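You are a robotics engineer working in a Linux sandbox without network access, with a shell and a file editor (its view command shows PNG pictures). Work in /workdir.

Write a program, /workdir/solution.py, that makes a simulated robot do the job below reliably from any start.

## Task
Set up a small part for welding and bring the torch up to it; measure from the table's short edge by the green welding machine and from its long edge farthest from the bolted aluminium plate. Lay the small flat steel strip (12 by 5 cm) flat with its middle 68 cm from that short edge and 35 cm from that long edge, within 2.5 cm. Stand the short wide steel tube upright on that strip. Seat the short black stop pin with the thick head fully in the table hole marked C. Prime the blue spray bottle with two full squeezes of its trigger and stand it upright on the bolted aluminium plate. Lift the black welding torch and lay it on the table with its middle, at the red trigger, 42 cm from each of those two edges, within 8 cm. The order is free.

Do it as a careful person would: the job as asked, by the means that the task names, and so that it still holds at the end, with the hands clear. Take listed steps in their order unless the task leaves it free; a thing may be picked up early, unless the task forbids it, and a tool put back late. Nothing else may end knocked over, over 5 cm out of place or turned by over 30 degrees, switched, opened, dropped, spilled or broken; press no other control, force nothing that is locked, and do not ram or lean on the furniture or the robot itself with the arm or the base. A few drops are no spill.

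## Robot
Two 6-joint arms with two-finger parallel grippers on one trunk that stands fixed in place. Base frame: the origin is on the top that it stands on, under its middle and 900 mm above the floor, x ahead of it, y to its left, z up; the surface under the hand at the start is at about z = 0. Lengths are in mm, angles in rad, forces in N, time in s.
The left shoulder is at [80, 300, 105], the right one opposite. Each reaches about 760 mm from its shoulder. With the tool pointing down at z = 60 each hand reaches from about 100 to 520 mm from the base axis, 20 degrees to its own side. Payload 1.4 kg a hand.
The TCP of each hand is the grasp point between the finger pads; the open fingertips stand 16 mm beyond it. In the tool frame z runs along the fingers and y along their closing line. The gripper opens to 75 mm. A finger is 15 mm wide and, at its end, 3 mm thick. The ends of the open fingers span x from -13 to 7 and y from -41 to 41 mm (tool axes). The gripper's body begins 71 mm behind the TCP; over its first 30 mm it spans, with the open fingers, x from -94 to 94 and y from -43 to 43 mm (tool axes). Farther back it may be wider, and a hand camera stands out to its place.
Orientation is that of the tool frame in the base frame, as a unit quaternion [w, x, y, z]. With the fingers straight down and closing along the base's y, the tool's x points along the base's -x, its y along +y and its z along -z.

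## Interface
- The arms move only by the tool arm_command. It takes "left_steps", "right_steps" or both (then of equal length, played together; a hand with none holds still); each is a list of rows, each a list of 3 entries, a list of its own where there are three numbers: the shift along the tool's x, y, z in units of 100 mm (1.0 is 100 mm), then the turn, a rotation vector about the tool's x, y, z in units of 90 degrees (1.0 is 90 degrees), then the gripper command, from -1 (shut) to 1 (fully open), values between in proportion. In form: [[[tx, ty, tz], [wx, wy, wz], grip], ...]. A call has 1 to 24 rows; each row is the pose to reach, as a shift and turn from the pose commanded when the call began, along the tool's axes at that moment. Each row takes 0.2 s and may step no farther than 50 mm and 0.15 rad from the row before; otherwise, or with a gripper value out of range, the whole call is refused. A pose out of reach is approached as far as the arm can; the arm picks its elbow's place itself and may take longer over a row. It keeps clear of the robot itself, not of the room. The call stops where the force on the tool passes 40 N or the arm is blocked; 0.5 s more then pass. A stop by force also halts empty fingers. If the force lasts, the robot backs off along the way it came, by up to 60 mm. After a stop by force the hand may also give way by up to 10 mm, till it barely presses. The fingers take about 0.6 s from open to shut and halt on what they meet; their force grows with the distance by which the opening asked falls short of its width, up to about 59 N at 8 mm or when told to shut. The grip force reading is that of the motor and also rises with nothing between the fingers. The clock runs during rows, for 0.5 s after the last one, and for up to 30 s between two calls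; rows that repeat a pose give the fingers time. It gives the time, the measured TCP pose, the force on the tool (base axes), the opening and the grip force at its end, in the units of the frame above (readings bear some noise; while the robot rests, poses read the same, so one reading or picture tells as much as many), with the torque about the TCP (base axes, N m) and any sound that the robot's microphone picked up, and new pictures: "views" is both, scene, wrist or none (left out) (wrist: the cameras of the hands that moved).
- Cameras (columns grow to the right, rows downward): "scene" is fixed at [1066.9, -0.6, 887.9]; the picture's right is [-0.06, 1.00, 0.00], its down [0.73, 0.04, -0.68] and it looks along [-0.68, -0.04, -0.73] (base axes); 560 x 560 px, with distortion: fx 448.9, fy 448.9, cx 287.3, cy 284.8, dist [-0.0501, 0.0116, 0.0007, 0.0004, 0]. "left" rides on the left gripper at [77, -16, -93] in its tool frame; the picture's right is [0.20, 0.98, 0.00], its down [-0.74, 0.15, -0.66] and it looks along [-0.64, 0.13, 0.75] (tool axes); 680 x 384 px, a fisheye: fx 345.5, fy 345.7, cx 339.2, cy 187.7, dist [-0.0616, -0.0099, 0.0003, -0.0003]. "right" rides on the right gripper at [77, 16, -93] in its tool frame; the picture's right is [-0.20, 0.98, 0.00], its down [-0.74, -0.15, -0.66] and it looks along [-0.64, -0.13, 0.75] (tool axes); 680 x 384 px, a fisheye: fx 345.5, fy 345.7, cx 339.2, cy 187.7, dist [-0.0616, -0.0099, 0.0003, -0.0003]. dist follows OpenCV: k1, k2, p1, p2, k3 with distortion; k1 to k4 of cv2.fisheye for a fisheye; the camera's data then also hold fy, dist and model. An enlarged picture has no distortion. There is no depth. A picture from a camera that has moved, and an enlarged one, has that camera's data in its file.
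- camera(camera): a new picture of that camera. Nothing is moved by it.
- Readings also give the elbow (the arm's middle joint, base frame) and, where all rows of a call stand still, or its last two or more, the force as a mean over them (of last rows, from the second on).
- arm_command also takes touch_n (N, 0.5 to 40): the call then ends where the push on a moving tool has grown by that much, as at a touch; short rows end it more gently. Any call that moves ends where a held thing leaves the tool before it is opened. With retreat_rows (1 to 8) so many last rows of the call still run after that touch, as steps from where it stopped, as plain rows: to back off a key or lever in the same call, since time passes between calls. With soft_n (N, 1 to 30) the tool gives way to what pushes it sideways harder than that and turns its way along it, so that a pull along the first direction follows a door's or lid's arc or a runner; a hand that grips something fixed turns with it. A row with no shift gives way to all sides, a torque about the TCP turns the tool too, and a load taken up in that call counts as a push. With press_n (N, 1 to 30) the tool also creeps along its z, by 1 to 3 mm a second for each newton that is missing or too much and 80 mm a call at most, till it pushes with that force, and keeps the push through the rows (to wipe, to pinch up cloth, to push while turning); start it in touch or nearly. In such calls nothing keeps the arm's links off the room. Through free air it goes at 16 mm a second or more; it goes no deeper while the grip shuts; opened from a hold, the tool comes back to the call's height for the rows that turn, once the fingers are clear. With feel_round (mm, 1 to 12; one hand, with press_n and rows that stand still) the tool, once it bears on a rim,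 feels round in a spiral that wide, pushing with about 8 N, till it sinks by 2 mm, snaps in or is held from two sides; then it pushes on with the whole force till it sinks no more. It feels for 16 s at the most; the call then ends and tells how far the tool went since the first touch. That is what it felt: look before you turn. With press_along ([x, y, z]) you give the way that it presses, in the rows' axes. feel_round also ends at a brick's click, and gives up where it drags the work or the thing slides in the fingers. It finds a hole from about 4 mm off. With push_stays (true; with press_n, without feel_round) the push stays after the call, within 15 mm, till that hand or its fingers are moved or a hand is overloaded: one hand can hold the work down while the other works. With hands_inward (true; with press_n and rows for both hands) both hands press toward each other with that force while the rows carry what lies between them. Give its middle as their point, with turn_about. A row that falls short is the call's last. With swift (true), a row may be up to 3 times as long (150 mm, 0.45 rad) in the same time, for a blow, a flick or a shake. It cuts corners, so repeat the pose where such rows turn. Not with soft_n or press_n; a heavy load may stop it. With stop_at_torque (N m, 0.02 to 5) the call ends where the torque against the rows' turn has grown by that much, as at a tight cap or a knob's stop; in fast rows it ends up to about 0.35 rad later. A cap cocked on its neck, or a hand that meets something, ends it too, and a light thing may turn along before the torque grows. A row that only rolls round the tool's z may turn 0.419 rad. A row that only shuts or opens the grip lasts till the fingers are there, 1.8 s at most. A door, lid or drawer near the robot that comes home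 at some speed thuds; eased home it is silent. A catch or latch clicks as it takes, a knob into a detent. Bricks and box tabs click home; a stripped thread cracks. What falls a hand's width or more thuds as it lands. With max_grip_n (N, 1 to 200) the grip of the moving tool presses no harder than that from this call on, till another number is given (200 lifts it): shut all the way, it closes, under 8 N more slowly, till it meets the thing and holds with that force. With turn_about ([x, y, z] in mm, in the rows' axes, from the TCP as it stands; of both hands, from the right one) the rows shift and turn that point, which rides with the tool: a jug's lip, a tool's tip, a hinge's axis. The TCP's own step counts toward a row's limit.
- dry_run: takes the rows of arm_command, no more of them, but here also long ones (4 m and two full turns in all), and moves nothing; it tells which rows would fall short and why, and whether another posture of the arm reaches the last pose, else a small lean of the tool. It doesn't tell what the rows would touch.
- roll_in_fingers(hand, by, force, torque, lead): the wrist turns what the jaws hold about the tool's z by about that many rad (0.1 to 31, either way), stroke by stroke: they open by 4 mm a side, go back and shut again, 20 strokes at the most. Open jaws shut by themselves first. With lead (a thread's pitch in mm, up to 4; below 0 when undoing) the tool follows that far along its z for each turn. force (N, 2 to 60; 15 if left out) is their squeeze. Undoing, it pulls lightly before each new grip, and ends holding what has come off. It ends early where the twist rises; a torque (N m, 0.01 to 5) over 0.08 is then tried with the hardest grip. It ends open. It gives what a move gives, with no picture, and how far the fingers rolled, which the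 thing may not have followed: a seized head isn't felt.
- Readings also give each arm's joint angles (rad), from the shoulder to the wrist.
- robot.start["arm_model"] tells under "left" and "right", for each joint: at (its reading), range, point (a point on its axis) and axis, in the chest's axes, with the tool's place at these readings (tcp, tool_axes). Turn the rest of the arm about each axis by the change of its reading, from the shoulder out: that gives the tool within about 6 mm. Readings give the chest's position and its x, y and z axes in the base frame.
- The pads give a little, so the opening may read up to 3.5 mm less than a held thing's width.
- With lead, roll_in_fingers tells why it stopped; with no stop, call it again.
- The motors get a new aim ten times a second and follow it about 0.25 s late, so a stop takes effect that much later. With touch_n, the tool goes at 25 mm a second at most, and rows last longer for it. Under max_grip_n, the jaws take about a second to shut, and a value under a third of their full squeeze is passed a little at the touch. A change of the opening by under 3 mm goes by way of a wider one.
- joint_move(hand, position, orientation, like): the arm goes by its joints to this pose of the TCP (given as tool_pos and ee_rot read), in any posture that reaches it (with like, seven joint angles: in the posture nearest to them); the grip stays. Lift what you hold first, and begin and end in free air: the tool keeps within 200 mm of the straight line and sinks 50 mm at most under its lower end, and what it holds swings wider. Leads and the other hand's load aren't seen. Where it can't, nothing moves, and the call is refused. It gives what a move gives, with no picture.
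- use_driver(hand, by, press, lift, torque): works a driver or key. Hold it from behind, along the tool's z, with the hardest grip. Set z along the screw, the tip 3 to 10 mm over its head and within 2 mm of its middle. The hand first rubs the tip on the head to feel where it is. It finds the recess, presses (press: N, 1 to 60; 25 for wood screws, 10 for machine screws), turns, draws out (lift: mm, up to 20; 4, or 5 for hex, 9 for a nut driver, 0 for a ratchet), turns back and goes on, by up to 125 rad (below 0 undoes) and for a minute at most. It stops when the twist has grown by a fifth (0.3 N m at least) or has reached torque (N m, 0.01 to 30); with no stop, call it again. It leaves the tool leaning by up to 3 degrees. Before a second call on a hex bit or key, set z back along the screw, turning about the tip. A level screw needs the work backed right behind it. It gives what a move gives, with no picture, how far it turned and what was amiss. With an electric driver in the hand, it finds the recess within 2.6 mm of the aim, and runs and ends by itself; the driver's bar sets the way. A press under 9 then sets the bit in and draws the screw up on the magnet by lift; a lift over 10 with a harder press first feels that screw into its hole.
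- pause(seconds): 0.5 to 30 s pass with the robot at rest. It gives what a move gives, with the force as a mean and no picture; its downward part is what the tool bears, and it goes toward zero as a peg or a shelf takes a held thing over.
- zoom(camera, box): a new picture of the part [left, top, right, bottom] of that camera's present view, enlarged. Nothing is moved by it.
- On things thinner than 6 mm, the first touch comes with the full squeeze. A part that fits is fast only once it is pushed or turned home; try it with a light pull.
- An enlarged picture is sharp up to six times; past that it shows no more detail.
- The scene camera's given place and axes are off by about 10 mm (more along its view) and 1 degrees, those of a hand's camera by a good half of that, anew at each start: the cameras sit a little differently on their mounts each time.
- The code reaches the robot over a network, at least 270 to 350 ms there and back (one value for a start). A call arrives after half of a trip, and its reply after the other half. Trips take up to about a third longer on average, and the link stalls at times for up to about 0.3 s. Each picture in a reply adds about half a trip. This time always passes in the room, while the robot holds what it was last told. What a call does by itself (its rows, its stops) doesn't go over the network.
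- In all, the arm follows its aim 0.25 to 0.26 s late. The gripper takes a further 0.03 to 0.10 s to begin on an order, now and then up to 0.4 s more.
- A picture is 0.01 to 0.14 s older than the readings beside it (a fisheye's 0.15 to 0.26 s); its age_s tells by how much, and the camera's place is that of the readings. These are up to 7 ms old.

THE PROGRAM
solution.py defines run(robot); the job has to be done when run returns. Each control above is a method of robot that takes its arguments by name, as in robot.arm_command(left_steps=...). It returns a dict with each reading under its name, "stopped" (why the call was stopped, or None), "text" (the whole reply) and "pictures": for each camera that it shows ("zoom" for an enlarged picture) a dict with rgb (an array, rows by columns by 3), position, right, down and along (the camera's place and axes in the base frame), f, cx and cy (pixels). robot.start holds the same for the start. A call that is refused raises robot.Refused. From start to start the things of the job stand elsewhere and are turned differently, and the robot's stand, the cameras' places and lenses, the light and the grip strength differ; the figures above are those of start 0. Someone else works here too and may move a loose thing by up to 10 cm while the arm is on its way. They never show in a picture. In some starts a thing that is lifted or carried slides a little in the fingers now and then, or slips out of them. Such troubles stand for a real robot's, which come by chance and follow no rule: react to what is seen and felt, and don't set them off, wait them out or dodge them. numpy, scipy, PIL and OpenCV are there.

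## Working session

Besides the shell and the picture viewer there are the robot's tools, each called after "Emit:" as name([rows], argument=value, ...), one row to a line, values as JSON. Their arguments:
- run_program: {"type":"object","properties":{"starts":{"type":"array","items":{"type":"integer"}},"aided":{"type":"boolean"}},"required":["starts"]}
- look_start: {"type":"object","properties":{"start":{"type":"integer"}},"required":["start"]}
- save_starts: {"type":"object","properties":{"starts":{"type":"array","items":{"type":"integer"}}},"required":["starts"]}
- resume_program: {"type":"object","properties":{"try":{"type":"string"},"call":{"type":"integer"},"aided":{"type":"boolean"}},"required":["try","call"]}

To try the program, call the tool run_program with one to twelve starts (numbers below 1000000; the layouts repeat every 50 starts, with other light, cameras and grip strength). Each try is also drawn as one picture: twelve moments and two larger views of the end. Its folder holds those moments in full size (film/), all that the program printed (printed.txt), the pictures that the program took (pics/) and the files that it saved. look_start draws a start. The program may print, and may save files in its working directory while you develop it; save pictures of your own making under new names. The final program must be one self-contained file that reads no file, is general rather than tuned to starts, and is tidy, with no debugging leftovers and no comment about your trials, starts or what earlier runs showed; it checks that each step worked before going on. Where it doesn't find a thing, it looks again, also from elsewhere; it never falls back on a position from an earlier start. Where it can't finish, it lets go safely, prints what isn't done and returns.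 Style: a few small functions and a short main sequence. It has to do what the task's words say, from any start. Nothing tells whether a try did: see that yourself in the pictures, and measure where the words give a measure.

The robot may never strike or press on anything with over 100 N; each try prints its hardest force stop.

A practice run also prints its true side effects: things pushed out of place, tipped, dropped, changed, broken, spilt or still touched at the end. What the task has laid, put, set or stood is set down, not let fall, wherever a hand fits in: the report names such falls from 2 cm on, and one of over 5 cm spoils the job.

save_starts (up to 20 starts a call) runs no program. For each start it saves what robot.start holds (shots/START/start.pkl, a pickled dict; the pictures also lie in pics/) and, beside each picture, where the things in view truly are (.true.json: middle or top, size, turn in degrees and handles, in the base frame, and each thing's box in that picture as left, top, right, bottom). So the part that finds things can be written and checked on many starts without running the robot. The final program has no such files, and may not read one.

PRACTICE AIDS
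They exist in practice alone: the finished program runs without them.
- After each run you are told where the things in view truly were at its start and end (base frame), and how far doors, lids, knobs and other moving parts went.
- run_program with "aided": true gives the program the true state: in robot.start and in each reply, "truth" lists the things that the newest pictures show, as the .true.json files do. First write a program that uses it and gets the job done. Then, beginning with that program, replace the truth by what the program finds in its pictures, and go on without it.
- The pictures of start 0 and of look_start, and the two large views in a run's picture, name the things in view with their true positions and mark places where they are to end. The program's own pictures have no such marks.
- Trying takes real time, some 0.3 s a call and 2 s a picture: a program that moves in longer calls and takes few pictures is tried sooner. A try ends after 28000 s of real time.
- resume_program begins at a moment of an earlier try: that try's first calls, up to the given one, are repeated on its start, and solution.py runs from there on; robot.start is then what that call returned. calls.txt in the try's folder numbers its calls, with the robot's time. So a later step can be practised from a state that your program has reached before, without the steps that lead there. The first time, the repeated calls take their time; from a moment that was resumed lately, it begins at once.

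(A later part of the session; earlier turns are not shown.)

Emit:
run_program(starts=[13,16,17,23,25,28], aided=true)

```text
start 13: the program ran to its end; ended at 892 s after 357 calls; force stops 0; side effects: none; picture: runs/021_start13/film.png
truly, at the start (base frame, mm): welding torch middle [404.0, 38.0, 17.0], turned 118.0 degrees; welding table top [300.0, -60.0, 0.0], turned -90.0 degrees; short stop pin middle [230.0, -50.0, 32.0], turned -90.0 degrees; fixture hole marked C top [332.0, -237.0, -22.0], turned -90.0 degrees; steel coupon middle [245.0, -268.0, 3.0], turned 0.0 degrees; tube offcut middle [180.0, -210.0, 15.0], turned -90.0 degrees; anti-spatter spray middle [385.0, -365.0, 112.0], turned -63.0 degrees; anti-spatter spray trigger middle [371.0, -338.0, 180.0], turned to -0.0 degrees (shut 0.0, open 20.0); aluminium adapter plate top [596.0, -76.0, 13.0], turned -90.0 degrees; pliers handle middle [420.0, 372.0, 125.0], turned to 0.1 degrees (shut 0.0, open 24.0); welding pliers middle [390.0, 380.0, 107.0], turned -13.0 degrees; steel tool stand middle [403.0, 391.0, 59.0], turned -58.0 degrees; torch nozzle middle [337.0, -103.0, 17.0], turned 118.0 degrees; pendant power switch middle [262.0, -364.0, 64.0], turned to 12.0 degrees (shut -12.0, open 12.0); voltage trim knob middle [222.0, -364.0, 71.0], turned to -0.0 degrees (shut -90.0, open 90.0); low bench clamp pad middle [509.0, -449.0, 88.0], turned to -0.0 degrees (shut -25.0, open 35.0)
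truly, at the end (base frame, mm): welding torch middle [404.0, 38.0, 17.0], turned 118.0 degrees; welding table top [300.0, -60.0, 0.0], turned -90.0 degrees; short stop pin middle [179.0, -27.0, 13.0], turned -113.0 degrees; fixture hole marked C top [332.0, -237.0, -22.0], turned -90.0 degrees; steel coupon middle [251.0, -130.0, 3.0], turned 45.0 degrees; tube offcut middle [250.0, -130.0, 21.0], turned -91.0 degrees; anti-spatter spray middle [543.0, -94.0, 125.0], turned 14.0 degrees; anti-spatter spray trigger middle [513.0, -102.0, 193.0], turned to -0.0 degrees (shut 0.0, open 20.0); aluminium adapter plate top [596.0, -76.0, 13.0], turned -90.0 degrees; voltage trim knob middle [222.0, -364.0, 71.0], turned to -0.0 degrees (shut -90.0, open 90.0); pendant power switch middle [262.0, -364.0, 64.0], turned to 12.0 degrees (shut -12.0, open 12.0); arc enable button middle [182.0, -374.0, 61.0], slid to -0.0 (shut 0.0, open 2.0); clear button middle [183.0, -409.0, 63.0], slid to -0.0 (shut 0.0, open 2.0); control pendant middle [231.0, -425.0, 33.0], turned -88.0 degrees; welding pliers middle [390.0, 380.0, 107.0], turned -13.0 degrees; gas test button middle [185.0, -444.0, 61.0], slid to -0.0 (shut 0.0, open 2.0)
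truly, parts that move: anti-spatter spray trigger turns from 0 (shut) to 20 (open) degrees: -0 at the start, -0 to 20 on the way, -0 at the end; pliers handle turns from 0 (shut) to 24 (open) degrees: 0.1 at the start, 0.1 to 0.1 on the way, 0.1 at the end; pendant power switch turns from -12 (shut) to 12 (open) degrees: 12 at the start, 12 to 12 on the way, 12 at the end; voltage trim knob turns from -90 (shut) to 90 (open) degrees: -0 at the start, -0 to -0 on the way, -0 at the end; low bench clamp pad turns from -25 (shut) to 35 (open) degrees: -0 at the start, -0 to -0 on the way, -0 at the end; torch trigger turns from 0 (shut) to 9 (open) degrees: -0 at the start, -0 to -0 on the way, -0 at the end; emergency stop button slides from 0 (shut) to 5 (open) mm: 0 at the start, 0 to 0 on the way, 0 at the end; jog direction switch turns from -12 (shut) to 12 (open) degrees: -12 at the start, -12 to -12 on the way, -12 at the end

start 16: the program ran to its end; ended at 579 s after 233 calls; force stops 0; side effects: none; picture: runs/021_start16/film.png
truly, at the start (base frame, mm): welding torch middle [404.0, 138.0, 17.0], turned 118.0 degrees; welding table top [300.0, 40.0, 0.0], turned -90.0 degrees; short stop pin middle [230.0, 50.0, 32.0], turned -90.0 degrees; fixture hole marked C top [332.0, -137.0, -22.0], turned -90.0 degrees; steel coupon middle [293.0, -119.0, 3.0], turned 0.0 degrees; tube offcut middle [171.0, -213.0, 15.0], turned 179.0 degrees; anti-spatter spray middle [442.0, -209.0, 112.0], turned 23.0 degrees; anti-spatter spray trigger middle [414.0, -222.0, 180.0], turned to -0.0 degrees (shut 0.0, open 20.0); aluminium adapter plate top [596.0, 24.0, 13.0], turned -90.0 degrees; low bench clamp pad middle [509.0, -349.0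, 88.0], turned to -0.0 degrees (shut -25.0, open 35.0); pendant power switch middle [262.0, -264.0, 64.0], turned to 12.0 degrees (shut -12.0, open 12.0); emergency stop button middle [262.0, -379.0, 79.0], slid to 0.0 (shut 0.0, open 5.0); pliers handle middle [420.0, 472.0, 125.0], turned to 0.1 degrees (shut 0.0, open 24.0); welding pliers middle [390.0, 480.0, 107.0], turned -13.0 degrees; voltage trim knob middle [222.0, -264.0, 71.0], turned to -0.0 degrees (shut -90.0, open 90.0); torch trigger middle [414.0, 141.0, 17.0], turned to -0.0 degrees (shut 0.0, open 9.0)
truly, at the end (base frame, mm): welding torch middle [404.0, 138.0, 17.0], turned 118.0 degrees; welding table top [300.0, 40.0, 0.0], turned -90.0 degrees; fixture hole marked C top [332.0, -137.0, -22.0], turned -90.0 degrees; steel coupon middle [293.0, -119.0, 3.0], turned 0.0 degrees; tube offcut middle [171.0, -213.0, 15.0], turned 179.0 degrees; anti-spatter spray middle [443.0, -209.0, 112.0], turned 22.0 degrees; anti-spatter spray trigger middle [414.0, -221.0, 180.0], turned to -0.0 degrees (shut 0.0, open 20.0); aluminium adapter plate top [596.0, 24.0, 13.0], turned -90.0 degrees; clear button middle [183.0, -309.0, 63.0], slid to -0.0 (shut 0.0, open 2.0); voltage trim knob middle [222.0, -264.0, 71.0], turned to -0.0 degrees (shut -90.0, open 90.0); emergency stop button middle [262.0, -379.0, 79.0], slid to 0.0 (shut 0.0, open 5.0); gas test button middle [185.0, -344.0, 61.0], slid to -0.0 (shut 0.0, open 2.0); jog direction switch middle [227.0, -380.0, 64.0], turned to -12.0 degrees (shut -12.0, open 12.0); arc enable button middle [182.0, -274.0, 61.0], slid to -0.0 (shut 0.0, open 2.0); pendant power switch middle [262.0, -264.0, 64.0], turned to 12.0 degrees (shut -12.0, open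 12.0); wire jog button middle [186.0, -379.0, 61.0], slid to -0.0 (shut 0.0, open 2.0)
truly, parts that move: anti-spatter spray trigger turns from 0 (shut) to 20 (open) degrees: -0 at the start, -0 to -0 on the way, -0 at the end; low bench clamp pad turns from -25 (shut) to 35 (open) degrees: -0 at the start, -0 to -0 on the way, -0 at the end; pendant power switch turns from -12 (shut) to 12 (open) degrees: 12 at the start, 12 to 12 on the way, 12 at the end; emergency stop button slides from 0 (shut) to 5 (open) mm: 0 at the start, 0 to 0 on the way, 0 at the end; pliers handle turns from 0 (shut) to 24 (open) degrees: 0.1 at the start, 0.1 to 0.1 on the way, 0.1 at the end; voltage trim knob turns from -90 (shut) to 90 (open) degrees: -0 at the start, -0 to -0 on the way, -0 at the end; torch trigger turns from 0 (shut) to 9 (open) degrees: -0 at the start, -0 to -0 on the way, -0 at the end; jog direction switch turns from -12 (shut) to 12 (open) degrees: -12 at the start, -12 to -12 on the way, -12 at the end

start 17: the program ran to its end; ended at 549 s after 249 calls; force stops 0; side effects: none; picture: runs/021_start17/film.png
truly, at the start (base frame, mm): welding torch middle [404.0, 88.0, 17.0], turned 118.0 degrees; welding table top [300.0, -10.0, 0.0], turned -90.0 degrees; short stop pin middle [230.0, 0.0, 32.0], turned -90.0 degrees; fixture hole marked C top [332.0, -187.0, -22.0], turned -90.0 degrees; steel coupon middle [181.0, -88.0, 3.0], turned 0.0 degrees; tube offcut middle [169.0, -201.0, 15.0], turned -178.0 degrees; anti-spatter spray middle [404.0, -144.0, 112.0], turned 6.0 degrees; anti-spatter spray trigger middle [374.0, -147.0, 180.0], turned to -0.0 degrees (shut 0.0, open 20.0); aluminium adapter plate top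 [596.0, -26.0, 13.0], turned -90.0 degrees; pliers handle middle [420.0, 422.0, 125.0], turned to 0.1 degrees (shut 0.0, open 24.0); welding pliers middle [390.0, 430.0, 107.0], turned -13.0 degrees; pendant power switch middle [262.0, -314.0, 64.0], turned to 12.0 degrees (shut -12.0, open 12.0); low bench clamp pad middle [509.0, -399.0, 88.0], turned to -0.0 degrees (shut -25.0, open 35.0); steel tool stand middle [403.0, 441.0, 59.0], turned -58.0 degrees; voltage trim knob middle [222.0, -314.0, 71.0], turned to -0.0 degrees (shut -90.0, open 90.0); emergency stop button middle [262.0, -429.0, 79.0], slid to 0.0 (shut 0.0, open 5.0)
truly, at the end (base frame, mm): welding torch middle [320.0, 183.0, 17.0], turned 95.0 degrees; welding table top [300.0, -10.0, 0.0], turned -90.0 degrees; short stop pin middle [332.0, -188.0, 10.0], turned -89.0 degrees; fixture hole marked C top [332.0, -187.0, -22.0], turned -90.0 degrees; steel coupon middle [251.0, -79.0, 3.0], turned -30.0 degrees; tube offcut middle [250.0, -80.0, 21.0], turned -177.0 degrees; anti-spatter spray middle [558.0, -46.0, 125.0], turned 20.0 degrees; anti-spatter spray trigger middle [529.0, -56.0, 193.0], turned to -0.0 degrees (shut 0.0, open 20.0); aluminium adapter plate top [596.0, -26.0, 13.0], turned -90.0 degrees; voltage trim knob middle [222.0, -314.0, 71.0], turned to -0.0 degrees (shut -90.0, open 90.0); arc enable button middle [182.0, -324.0, 61.0], slid to -0.0 (shut 0.0, open 2.0); pendant power switch middle [262.0, -314.0, 64.0], turned to 12.0 degrees (shut -12.0, open 12.0); clear button middle [183.0, -359.0, 63.0], slid to -0.0 (shut 0.0, open 2.0); gas test button middle [185.0, -394.0, 61.0], slid to -0.0 (shut 0.0, open 2.0); control pendant middle [231.0, -375.0, 33.0],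 turned -88.0 degrees; emergency stop button middle [262.0, -429.0, 79.0], slid to 0.0 (shut 0.0, open 5.0)
truly, parts that move: anti-spatter spray trigger turns from 0 (shut) to 20 (open) degrees: -0 at the start, -0 to 20 on the way, -0 at the end; pliers handle turns from 0 (shut) to 24 (open) degrees: 0.1 at the start, 0.1 to 0.1 on the way, 0.1 at the end; pendant power switch turns from -12 (shut) to 12 (open) degrees: 12 at the start, 12 to 12 on the way, 12 at the end; low bench clamp pad turns from -25 (shut) to 35 (open) degrees: -0 at the start, -0 to -0 on the way, -0 at the end; voltage trim knob turns from -90 (shut) to 90 (open) degrees: -0 at the start, -0 to -0 on the way, -0 at the end; emergency stop button slides from 0 (shut) to 5 (open) mm: 0 at the start, 0 to 0 on the way, 0 at the end; jog direction switch turns from -12 (shut) to 12 (open) degrees: -12 at the start, -12 to -12 on the way, -12 at the end; arc enable button slides from 0 (shut) to 2 (open) mm: -0 at the start, -0 to -0 on the way, -0 at the end

start 23: the program ran to its end; ended at 633 s after 273 calls; force stops 0; side effects: none; picture: runs/021_start23/film.png
truly, at the start (base frame, mm): welding torch middle [404.0, 38.0, 17.0], turned 118.0 degrees; welding table top [300.0, -60.0, 0.0], turned -90.0 degrees; short stop pin middle [230.0, -50.0, 32.0], turned -90.0 degrees; fixture hole marked C top [332.0, -237.0, -22.0], turned -90.0 degrees; steel coupon middle [288.0, -206.0, 3.0], turned 0.0 degrees; tube offcut middle [150.0, -233.0, 15.0], turned 93.0 degrees; anti-spatter spray middle [362.0, -298.0, 112.0], turned -89.0 degrees; anti-spatter spray trigger middle [361.0, -267.0, 180.0], turned to -0.0 degrees (shut 0.0, open 20.0); aluminium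 adapter plate top [596.0, -76.0, 13.0], turned -90.0 degrees; pliers handle middle [420.0, 372.0, 125.0], turned to 0.1 degrees (shut 0.0, open 24.0); welding pliers middle [390.0, 380.0, 107.0], turned -13.0 degrees; torch nozzle middle [337.0, -103.0, 17.0], turned 118.0 degrees; steel tool stand middle [403.0, 391.0, 59.0], turned -58.0 degrees; pendant power switch middle [262.0, -364.0, 64.0], turned to 12.0 degrees (shut -12.0, open 12.0); torch trigger middle [414.0, 41.0, 17.0], turned to -0.0 degrees (shut 0.0, open 9.0); voltage trim knob middle [222.0, -364.0, 71.0], turned to -0.0 degrees (shut -90.0, open 90.0)
truly, at the end (base frame, mm): welding torch middle [404.0, 38.0, 17.0], turned 118.0 degrees; welding table top [300.0, -60.0, 0.0], turned -90.0 degrees; short stop pin middle [230.0, -50.0, 32.0], turned -90.0 degrees; fixture hole marked C top [332.0, -237.0, -22.0], turned -90.0 degrees; steel coupon middle [288.0, -206.0, 3.0], turned 0.0 degrees; tube offcut middle [150.0, -233.0, 15.0], turned 93.0 degrees; anti-spatter spray middle [362.0, -298.0, 112.0], turned -90.0 degrees; anti-spatter spray trigger middle [362.0, -267.0, 180.0], turned to -0.0 degrees (shut 0.0, open 20.0); aluminium adapter plate top [596.0, -76.0, 13.0], turned -90.0 degrees; pendant power switch middle [262.0, -364.0, 64.0], turned to 12.0 degrees (shut -12.0, open 12.0); voltage trim knob middle [222.0, -364.0, 71.0], turned to -0.0 degrees (shut -90.0, open 90.0); arc enable button middle [182.0, -374.0, 61.0], slid to -0.0 (shut 0.0, open 2.0); welding pliers middle [390.0, 380.0, 107.0], turned -13.0 degrees; clear button middle [183.0, -409.0, 63.0], slid to -0.0 (shut 0.0, open 2.0); control pendant middle [231.0, -425.0, 33.0], turned -88.0 degrees; pliers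 handle middle [420.0, 372.0, 125.0], turned to 0.1 degrees (shut 0.0, open 24.0)
truly, parts that move: anti-spatter spray trigger turns from 0 (shut) to 20 (open) degrees: -0 at the start, -0 to -0 on the way, -0 at the end; pliers handle turns from 0 (shut) to 24 (open) degrees: 0.1 at the start, 0.1 to 0.1 on the way, 0.1 at the end; pendant power switch turns from -12 (shut) to 12 (open) degrees: 12 at the start, 12 to 12 on the way, 12 at the end; torch trigger turns from 0 (shut) to 9 (open) degrees: -0 at the start, -0 to -0 on the way, -0 at the end; voltage trim knob turns from -90 (shut) to 90 (open) degrees: -0 at the start, -0 to -0 on the way, -0 at the end; low bench clamp pad turns from -25 (shut) to 35 (open) degrees: -0 at the start, -0 to -0 on the way, -0 at the end; emergency stop button slides from 0 (shut) to 5 (open) mm: 0 at the start, 0 to 0 on the way, 0 at the end; jog direction switch turns from -12 (shut) to 12 (open) degrees: -12 at the start, -12 to -12 on the way, -12 at the end

start 25: the program ran to its end; ended at 540 s after 218 calls; force stops 0; side effects: none; picture: runs/021_start25/film.png
truly, at the start (base frame, mm): welding torch middle [404.0, 138.0, 17.0], turned 118.0 degrees; welding table top [300.0, 40.0, 0.0], turned -90.0 degrees; short stop pin middle [230.0, 50.0, 32.0], turned -90.0 degrees; fixture hole marked C top [332.0, -137.0, -22.0], turned -90.0 degrees; steel coupon middle [246.0, -160.0, 3.0], turned 0.0 degrees; tube offcut middle [183.0, -108.0, 15.0], turned 88.0 degrees; anti-spatter spray middle [383.0, -237.0, 112.0], turned 49.0 degrees; anti-spatter spray trigger middle [363.0, -261.0, 180.0], turned to -0.0 degrees (shut 0.0, open 20.0); aluminium adapter plate top [596.0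, 24.0, 13.0], turned -90.0 degrees; emergency stop button middle [262.0, -379.0, 79.0], slid to 0.0 (shut 0.0, open 5.0); low bench clamp pad middle [509.0, -349.0, 88.0], turned to -0.0 degrees (shut -25.0, open 35.0); jog direction switch middle [227.0, -380.0, 64.0], turned to -12.0 degrees (shut -12.0, open 12.0); pliers handle middle [420.0, 472.0, 125.0], turned to 0.1 degrees (shut 0.0, open 24.0); low bench clamp arm middle [552.0, -430.0, 86.0], turned to 0.1 degrees (shut 0.0, open 28.0); welding pliers middle [390.0, 480.0, 107.0], turned -13.0 degrees; torch trigger middle [414.0, 141.0, 17.0], turned to -0.0 degrees (shut 0.0, open 9.0)
truly, at the end (base frame, mm): welding torch middle [404.0, 138.0, 17.0], turned 118.0 degrees; welding table top [300.0, 40.0, 0.0], turned -90.0 degrees; short stop pin middle [230.0, 50.0, 32.0], turned -90.0 degrees; fixture hole marked C top [332.0, -137.0, -22.0], turned -90.0 degrees; steel coupon middle [246.0, -160.0, 3.0], turned 0.0 degrees; tube offcut middle [183.0, -108.0, 15.0], turned 88.0 degrees; anti-spatter spray middle [383.0, -237.0, 112.0], turned 49.0 degrees; anti-spatter spray trigger middle [363.0, -261.0, 180.0], turned to -0.0 degrees (shut 0.0, open 20.0); aluminium adapter plate top [596.0, 24.0, 13.0], turned -90.0 degrees; voltage trim knob middle [222.0, -264.0, 71.0], turned to -0.0 degrees (shut -90.0, open 90.0); clear button middle [183.0, -309.0, 63.0], slid to -0.0 (shut 0.0, open 2.0); gas test button middle [185.0, -344.0, 61.0], slid to -0.0 (shut 0.0, open 2.0); arc enable button middle [182.0, -274.0, 61.0], slid to -0.0 (shut 0.0, open 2.0); pendant power switch middle [262.0, -264.0, 64.0], turned to 12.0 degrees (shut -12.0, open 12.0); emergency stop button middle [262.0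, -379.0, 79.0], slid to 0.0 (shut 0.0, open 5.0); jog direction switch middle [227.0, -380.0, 64.0], turned to -12.0 degrees (shut -12.0, open 12.0)
truly, parts that move: anti-spatter spray trigger turns from 0 (shut) to 20 (open) degrees: -0 at the start, -0 to -0 on the way, -0 at the end; emergency stop button slides from 0 (shut) to 5 (open) mm: 0 at the start, 0 to 0 on the way, 0 at the end; low bench clamp pad turns from -25 (shut) to 35 (open) degrees: -0 at the start, -0 to -0 on the way, -0 at the end; jog direction switch turns from -12 (shut) to 12 (open) degrees: -12 at the start, -12 to -12 on the way, -12 at the end; pliers handle turns from 0 (shut) to 24 (open) degrees: 0.1 at the start, 0.1 to 0.1 on the way, 0.1 at the end; low bench clamp arm turns from 0 (shut) to 28 (open) degrees: 0.1 at the start, 0.1 to 0.1 on the way, 0.1 at the end; torch trigger turns from 0 (shut) to 9 (open) degrees: -0 at the start, -0 to -0 on the way, -0 at the end; pendant power switch turns from -12 (shut) to 12 (open) degrees: 12 at the start, 12 to 12 on the way, 12 at the end

start 28: the program ran to its end; ended at 657 s after 265 calls; force stops 0; side effects: none; picture: runs/021_start28/film.png
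truly, at the start (base frame, mm): welding torch middle [404.0, 88.0, 17.0], turned 118.0 degrees; welding table top [300.0, -10.0, 0.0], turned -90.0 degrees; short stop pin middle [230.0, 0.0, 32.0], turned -90.0 degrees; fixture hole marked C top [332.0, -187.0, -22.0], turned -90.0 degrees; steel coupon middle [327.0, -176.0, 3.0], turned 0.0 degrees; tube offcut middle [221.0, -130.0, 15.0], turned -93.0 degrees; anti-spatter spray middle [438.0, -236.0, 112.0], turned 63.0 degrees; anti-spatter spray trigger middle [424.0, -263.0, 180.0], turned to -0.0 degrees (shut 0.0, open 20.0); aluminium adapter plate top [596.0, -26.0, 13.0], turned -90.0 degrees; pendant power switch middle [262.0, -314.0, 64.0], turned to 12.0 degrees (shut -12.0, open 12.0); voltage trim knob middle [222.0, -314.0, 71.0], turned to -0.0 degrees (shut -90.0, open 90.0); pliers handle middle [420.0, 422.0, 125.0], turned to 0.1 degrees (shut 0.0, open 24.0); welding pliers middle [390.0, 430.0, 107.0], turned -13.0 degrees; arc enable button middle [182.0, -324.0, 61.0], slid to -0.0 (shut 0.0, open 2.0); emergency stop button middle [262.0, -429.0, 79.0], slid to 0.0 (shut 0.0, open 5.0); control pendant middle [231.0, -375.0, 33.0], turned -88.0 degrees
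truly, at the end (base frame, mm): welding torch middle [318.0, 182.0, 17.0], turned 96.0 degrees; welding table top [300.0, -10.0, 0.0], turned -90.0 degrees; short stop pin middle [332.0, -188.0, 10.0], turned -90.0 degrees; fixture hole marked C top [332.0, -187.0, -22.0], turned -90.0 degrees; steel coupon middle [247.0, -80.0, 3.0], turned -106.0 degrees; tube offcut middle [248.0, -77.0, 21.0], turned -69.0 degrees; anti-spatter spray middle [568.0, -41.0, 125.0], turned 19.0 degrees; anti-spatter spray trigger middle [539.0, -51.0, 193.0], turned to -0.0 degrees (shut 0.0, open 20.0); aluminium adapter plate top [596.0, -26.0, 13.0], turned -90.0 degrees; voltage trim knob middle [222.0, -314.0, 71.0], turned to -0.0 degrees (shut -90.0, open 90.0); pendant power switch middle [262.0, -314.0, 64.0], turned to 12.0 degrees (shut -12.0, open 12.0); arc enable button middle [182.0, -324.0, 61.0], slid to -0.0 (shut 0.0, open 2.0); clear button middle [183.0, -359.0, 63.0], slid to -0.0 (shut 0.0, open 2.0); gas test button middle [185.0, -394.0, 61.0], slid to -0.0 (shut 0.0, open 2.0); control pendant middle [231.0, -375.0, 33.0], turned -88.0 degrees; emergency stop button middle [262.0, -429.0, 79.0], slid to 0.0 (shut 0.0, open 5.0)
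truly, parts that move: anti-spatter spray trigger turns from 0 (shut) to 20 (open) degrees: -0 at the start, -0 to 20 on the way, -0 at the end; pendant power switch turns from -12 (shut) to 12 (open) degrees: 12 at the start, 12 to 12 on the way, 12 at the end; voltage trim knob turns from -90 (shut) to 90 (open) degrees: -0 at the start, -0 to -0 on the way, -0 at the end; pliers handle turns from 0 (shut) to 24 (open) degrees: 0.1 at the start, 0.1 to 0.1 on the way, 0.1 at the end; arc enable button slides from 0 (shut) to 2 (open) mm: -0 at the start, -0 to -0 on the way, -0 at the end; emergency stop button slides from 0 (shut) to 5 (open) mm: 0 at the start, 0 to 0 on the way, 0 at the end; clear button slides from 0 (shut) to 2 (open) mm: -0 at the start, -0 to -0 on the way, -0 at the end; gas test button slides from 0 (shut) to 2 (open) mm: -0 at the start, -0 to -0 on the way, -0 at the end
```

```bash
cd /workdir && ls runs | tail -20 && wc -l src/*
```

```text
016_start75
016_start79
017_start0
017_start1
018_start0
018_start5
019_start0
019_start5
020_start1
020_start2
020_start3
020_start4
020_start6
020_start7
021_start13
021_start16
021_start17
021_start23
021_start25
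021_start28
  174 src/a_geom.py
  103 src/b_grid.py
   96 src/c_kin.py
  130 src/d_things.py
  181 src/e_see.py
   52 src/e_table.py
  160 src/f_hand.py
   49 src/g_cell.py
  157 src/h_plan.py
  133 src/i_find.py
  163 src/j_handle.py
  154 src/k_steps.py
   18 src/l_run.py
   90 src/x_debug.py
   39 src/x_exp.py
   17 src/y_exp.py
   14 src/y_look.py
    9 src/y_run.py
   16 src/z_dry.py
 1755 total
```

```bash
cd /workdir && cat lg.sh && ./lg.sh 021_start16 021_start23 021_start25 | cut -c1-220 | head -150
```

```text
#!/bin/bash
# brief log: only the notable lines
for r in "$@"; do echo "== $r"; grep -v '^ *$' /workdir/runs/$r/printed.txt | grep -E "Looking|NOT|LOST|LYING|stop:|dry:|Trace|Error|END|green|NONE|bearing False|squeeze False|SLID|MOVED" | cut -c1-170; done
== 021_start16
#25 101s green 0.0000
#29 113s green 0.0295
Looking again: the fingers missed the bottle
Looking again: the fingers missed the bottle
Looking again: the fingers missed the bottle
Looking again: the fingers missed the bottle
Looking again: the fingers missed the bottle
NOT done: stand the bottle on the plate
NOT done: prime the bottle
NOT done: lay the strip in its place
NOT done: stand the tube on the strip
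NOT done: seat the pin in hole C
NOT done: lay the torch in its place
#233 579s END cpu 270
== 021_start23
Looking again: no free way for the right hand
#41 134s green 0.0000
#45 147s green 0.0181
Looking again: the fingers missed the bottle
   #99 dry: right hand would fall short: row 1, 2 (row 1: the arm would meet the robot's body; short by 25.0 mm and 0.541 rad; another posture
   #103 stop: None [('right hand out of reach, approached as far as the arm can', 'row 9 (row 9: joint 4 at its end (1 is at the shoulder); short by 6.0 mm and 0.052 rad)
Looking again: the right hand was stopped on its way
   #104 stop: None [('right hand out of reach, approached as far as the arm can', 'row 4 (row 4: joint 4 at its end (1 is at the shoulder); short by 19.0 mm and 0.07 rad)
Looking again: the fingers missed the bottle
Looking again: no hand got to the bottle
Traceback (most recent call last):
Traceback (most recent call last):
#272 632s END cpu 298
== 021_start25
#27 103s green 0.0000
#30 114s green 0.0168
Looking again: the fingers missed the bottle
Looking again: the fingers missed the bottle
Looking again: the fingers missed the bottle
Looking again: the fingers missed the bottle
Looking again: the fingers missed the bottle
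NOT done: stand the bottle on the plate
NOT done: prime the bottle
NOT done: lay the strip in its place
NOT done: stand the tube on the strip
NOT done: seat the pin in hole C
NOT done: lay the torch in its place
#218 540s END cpu 242
```

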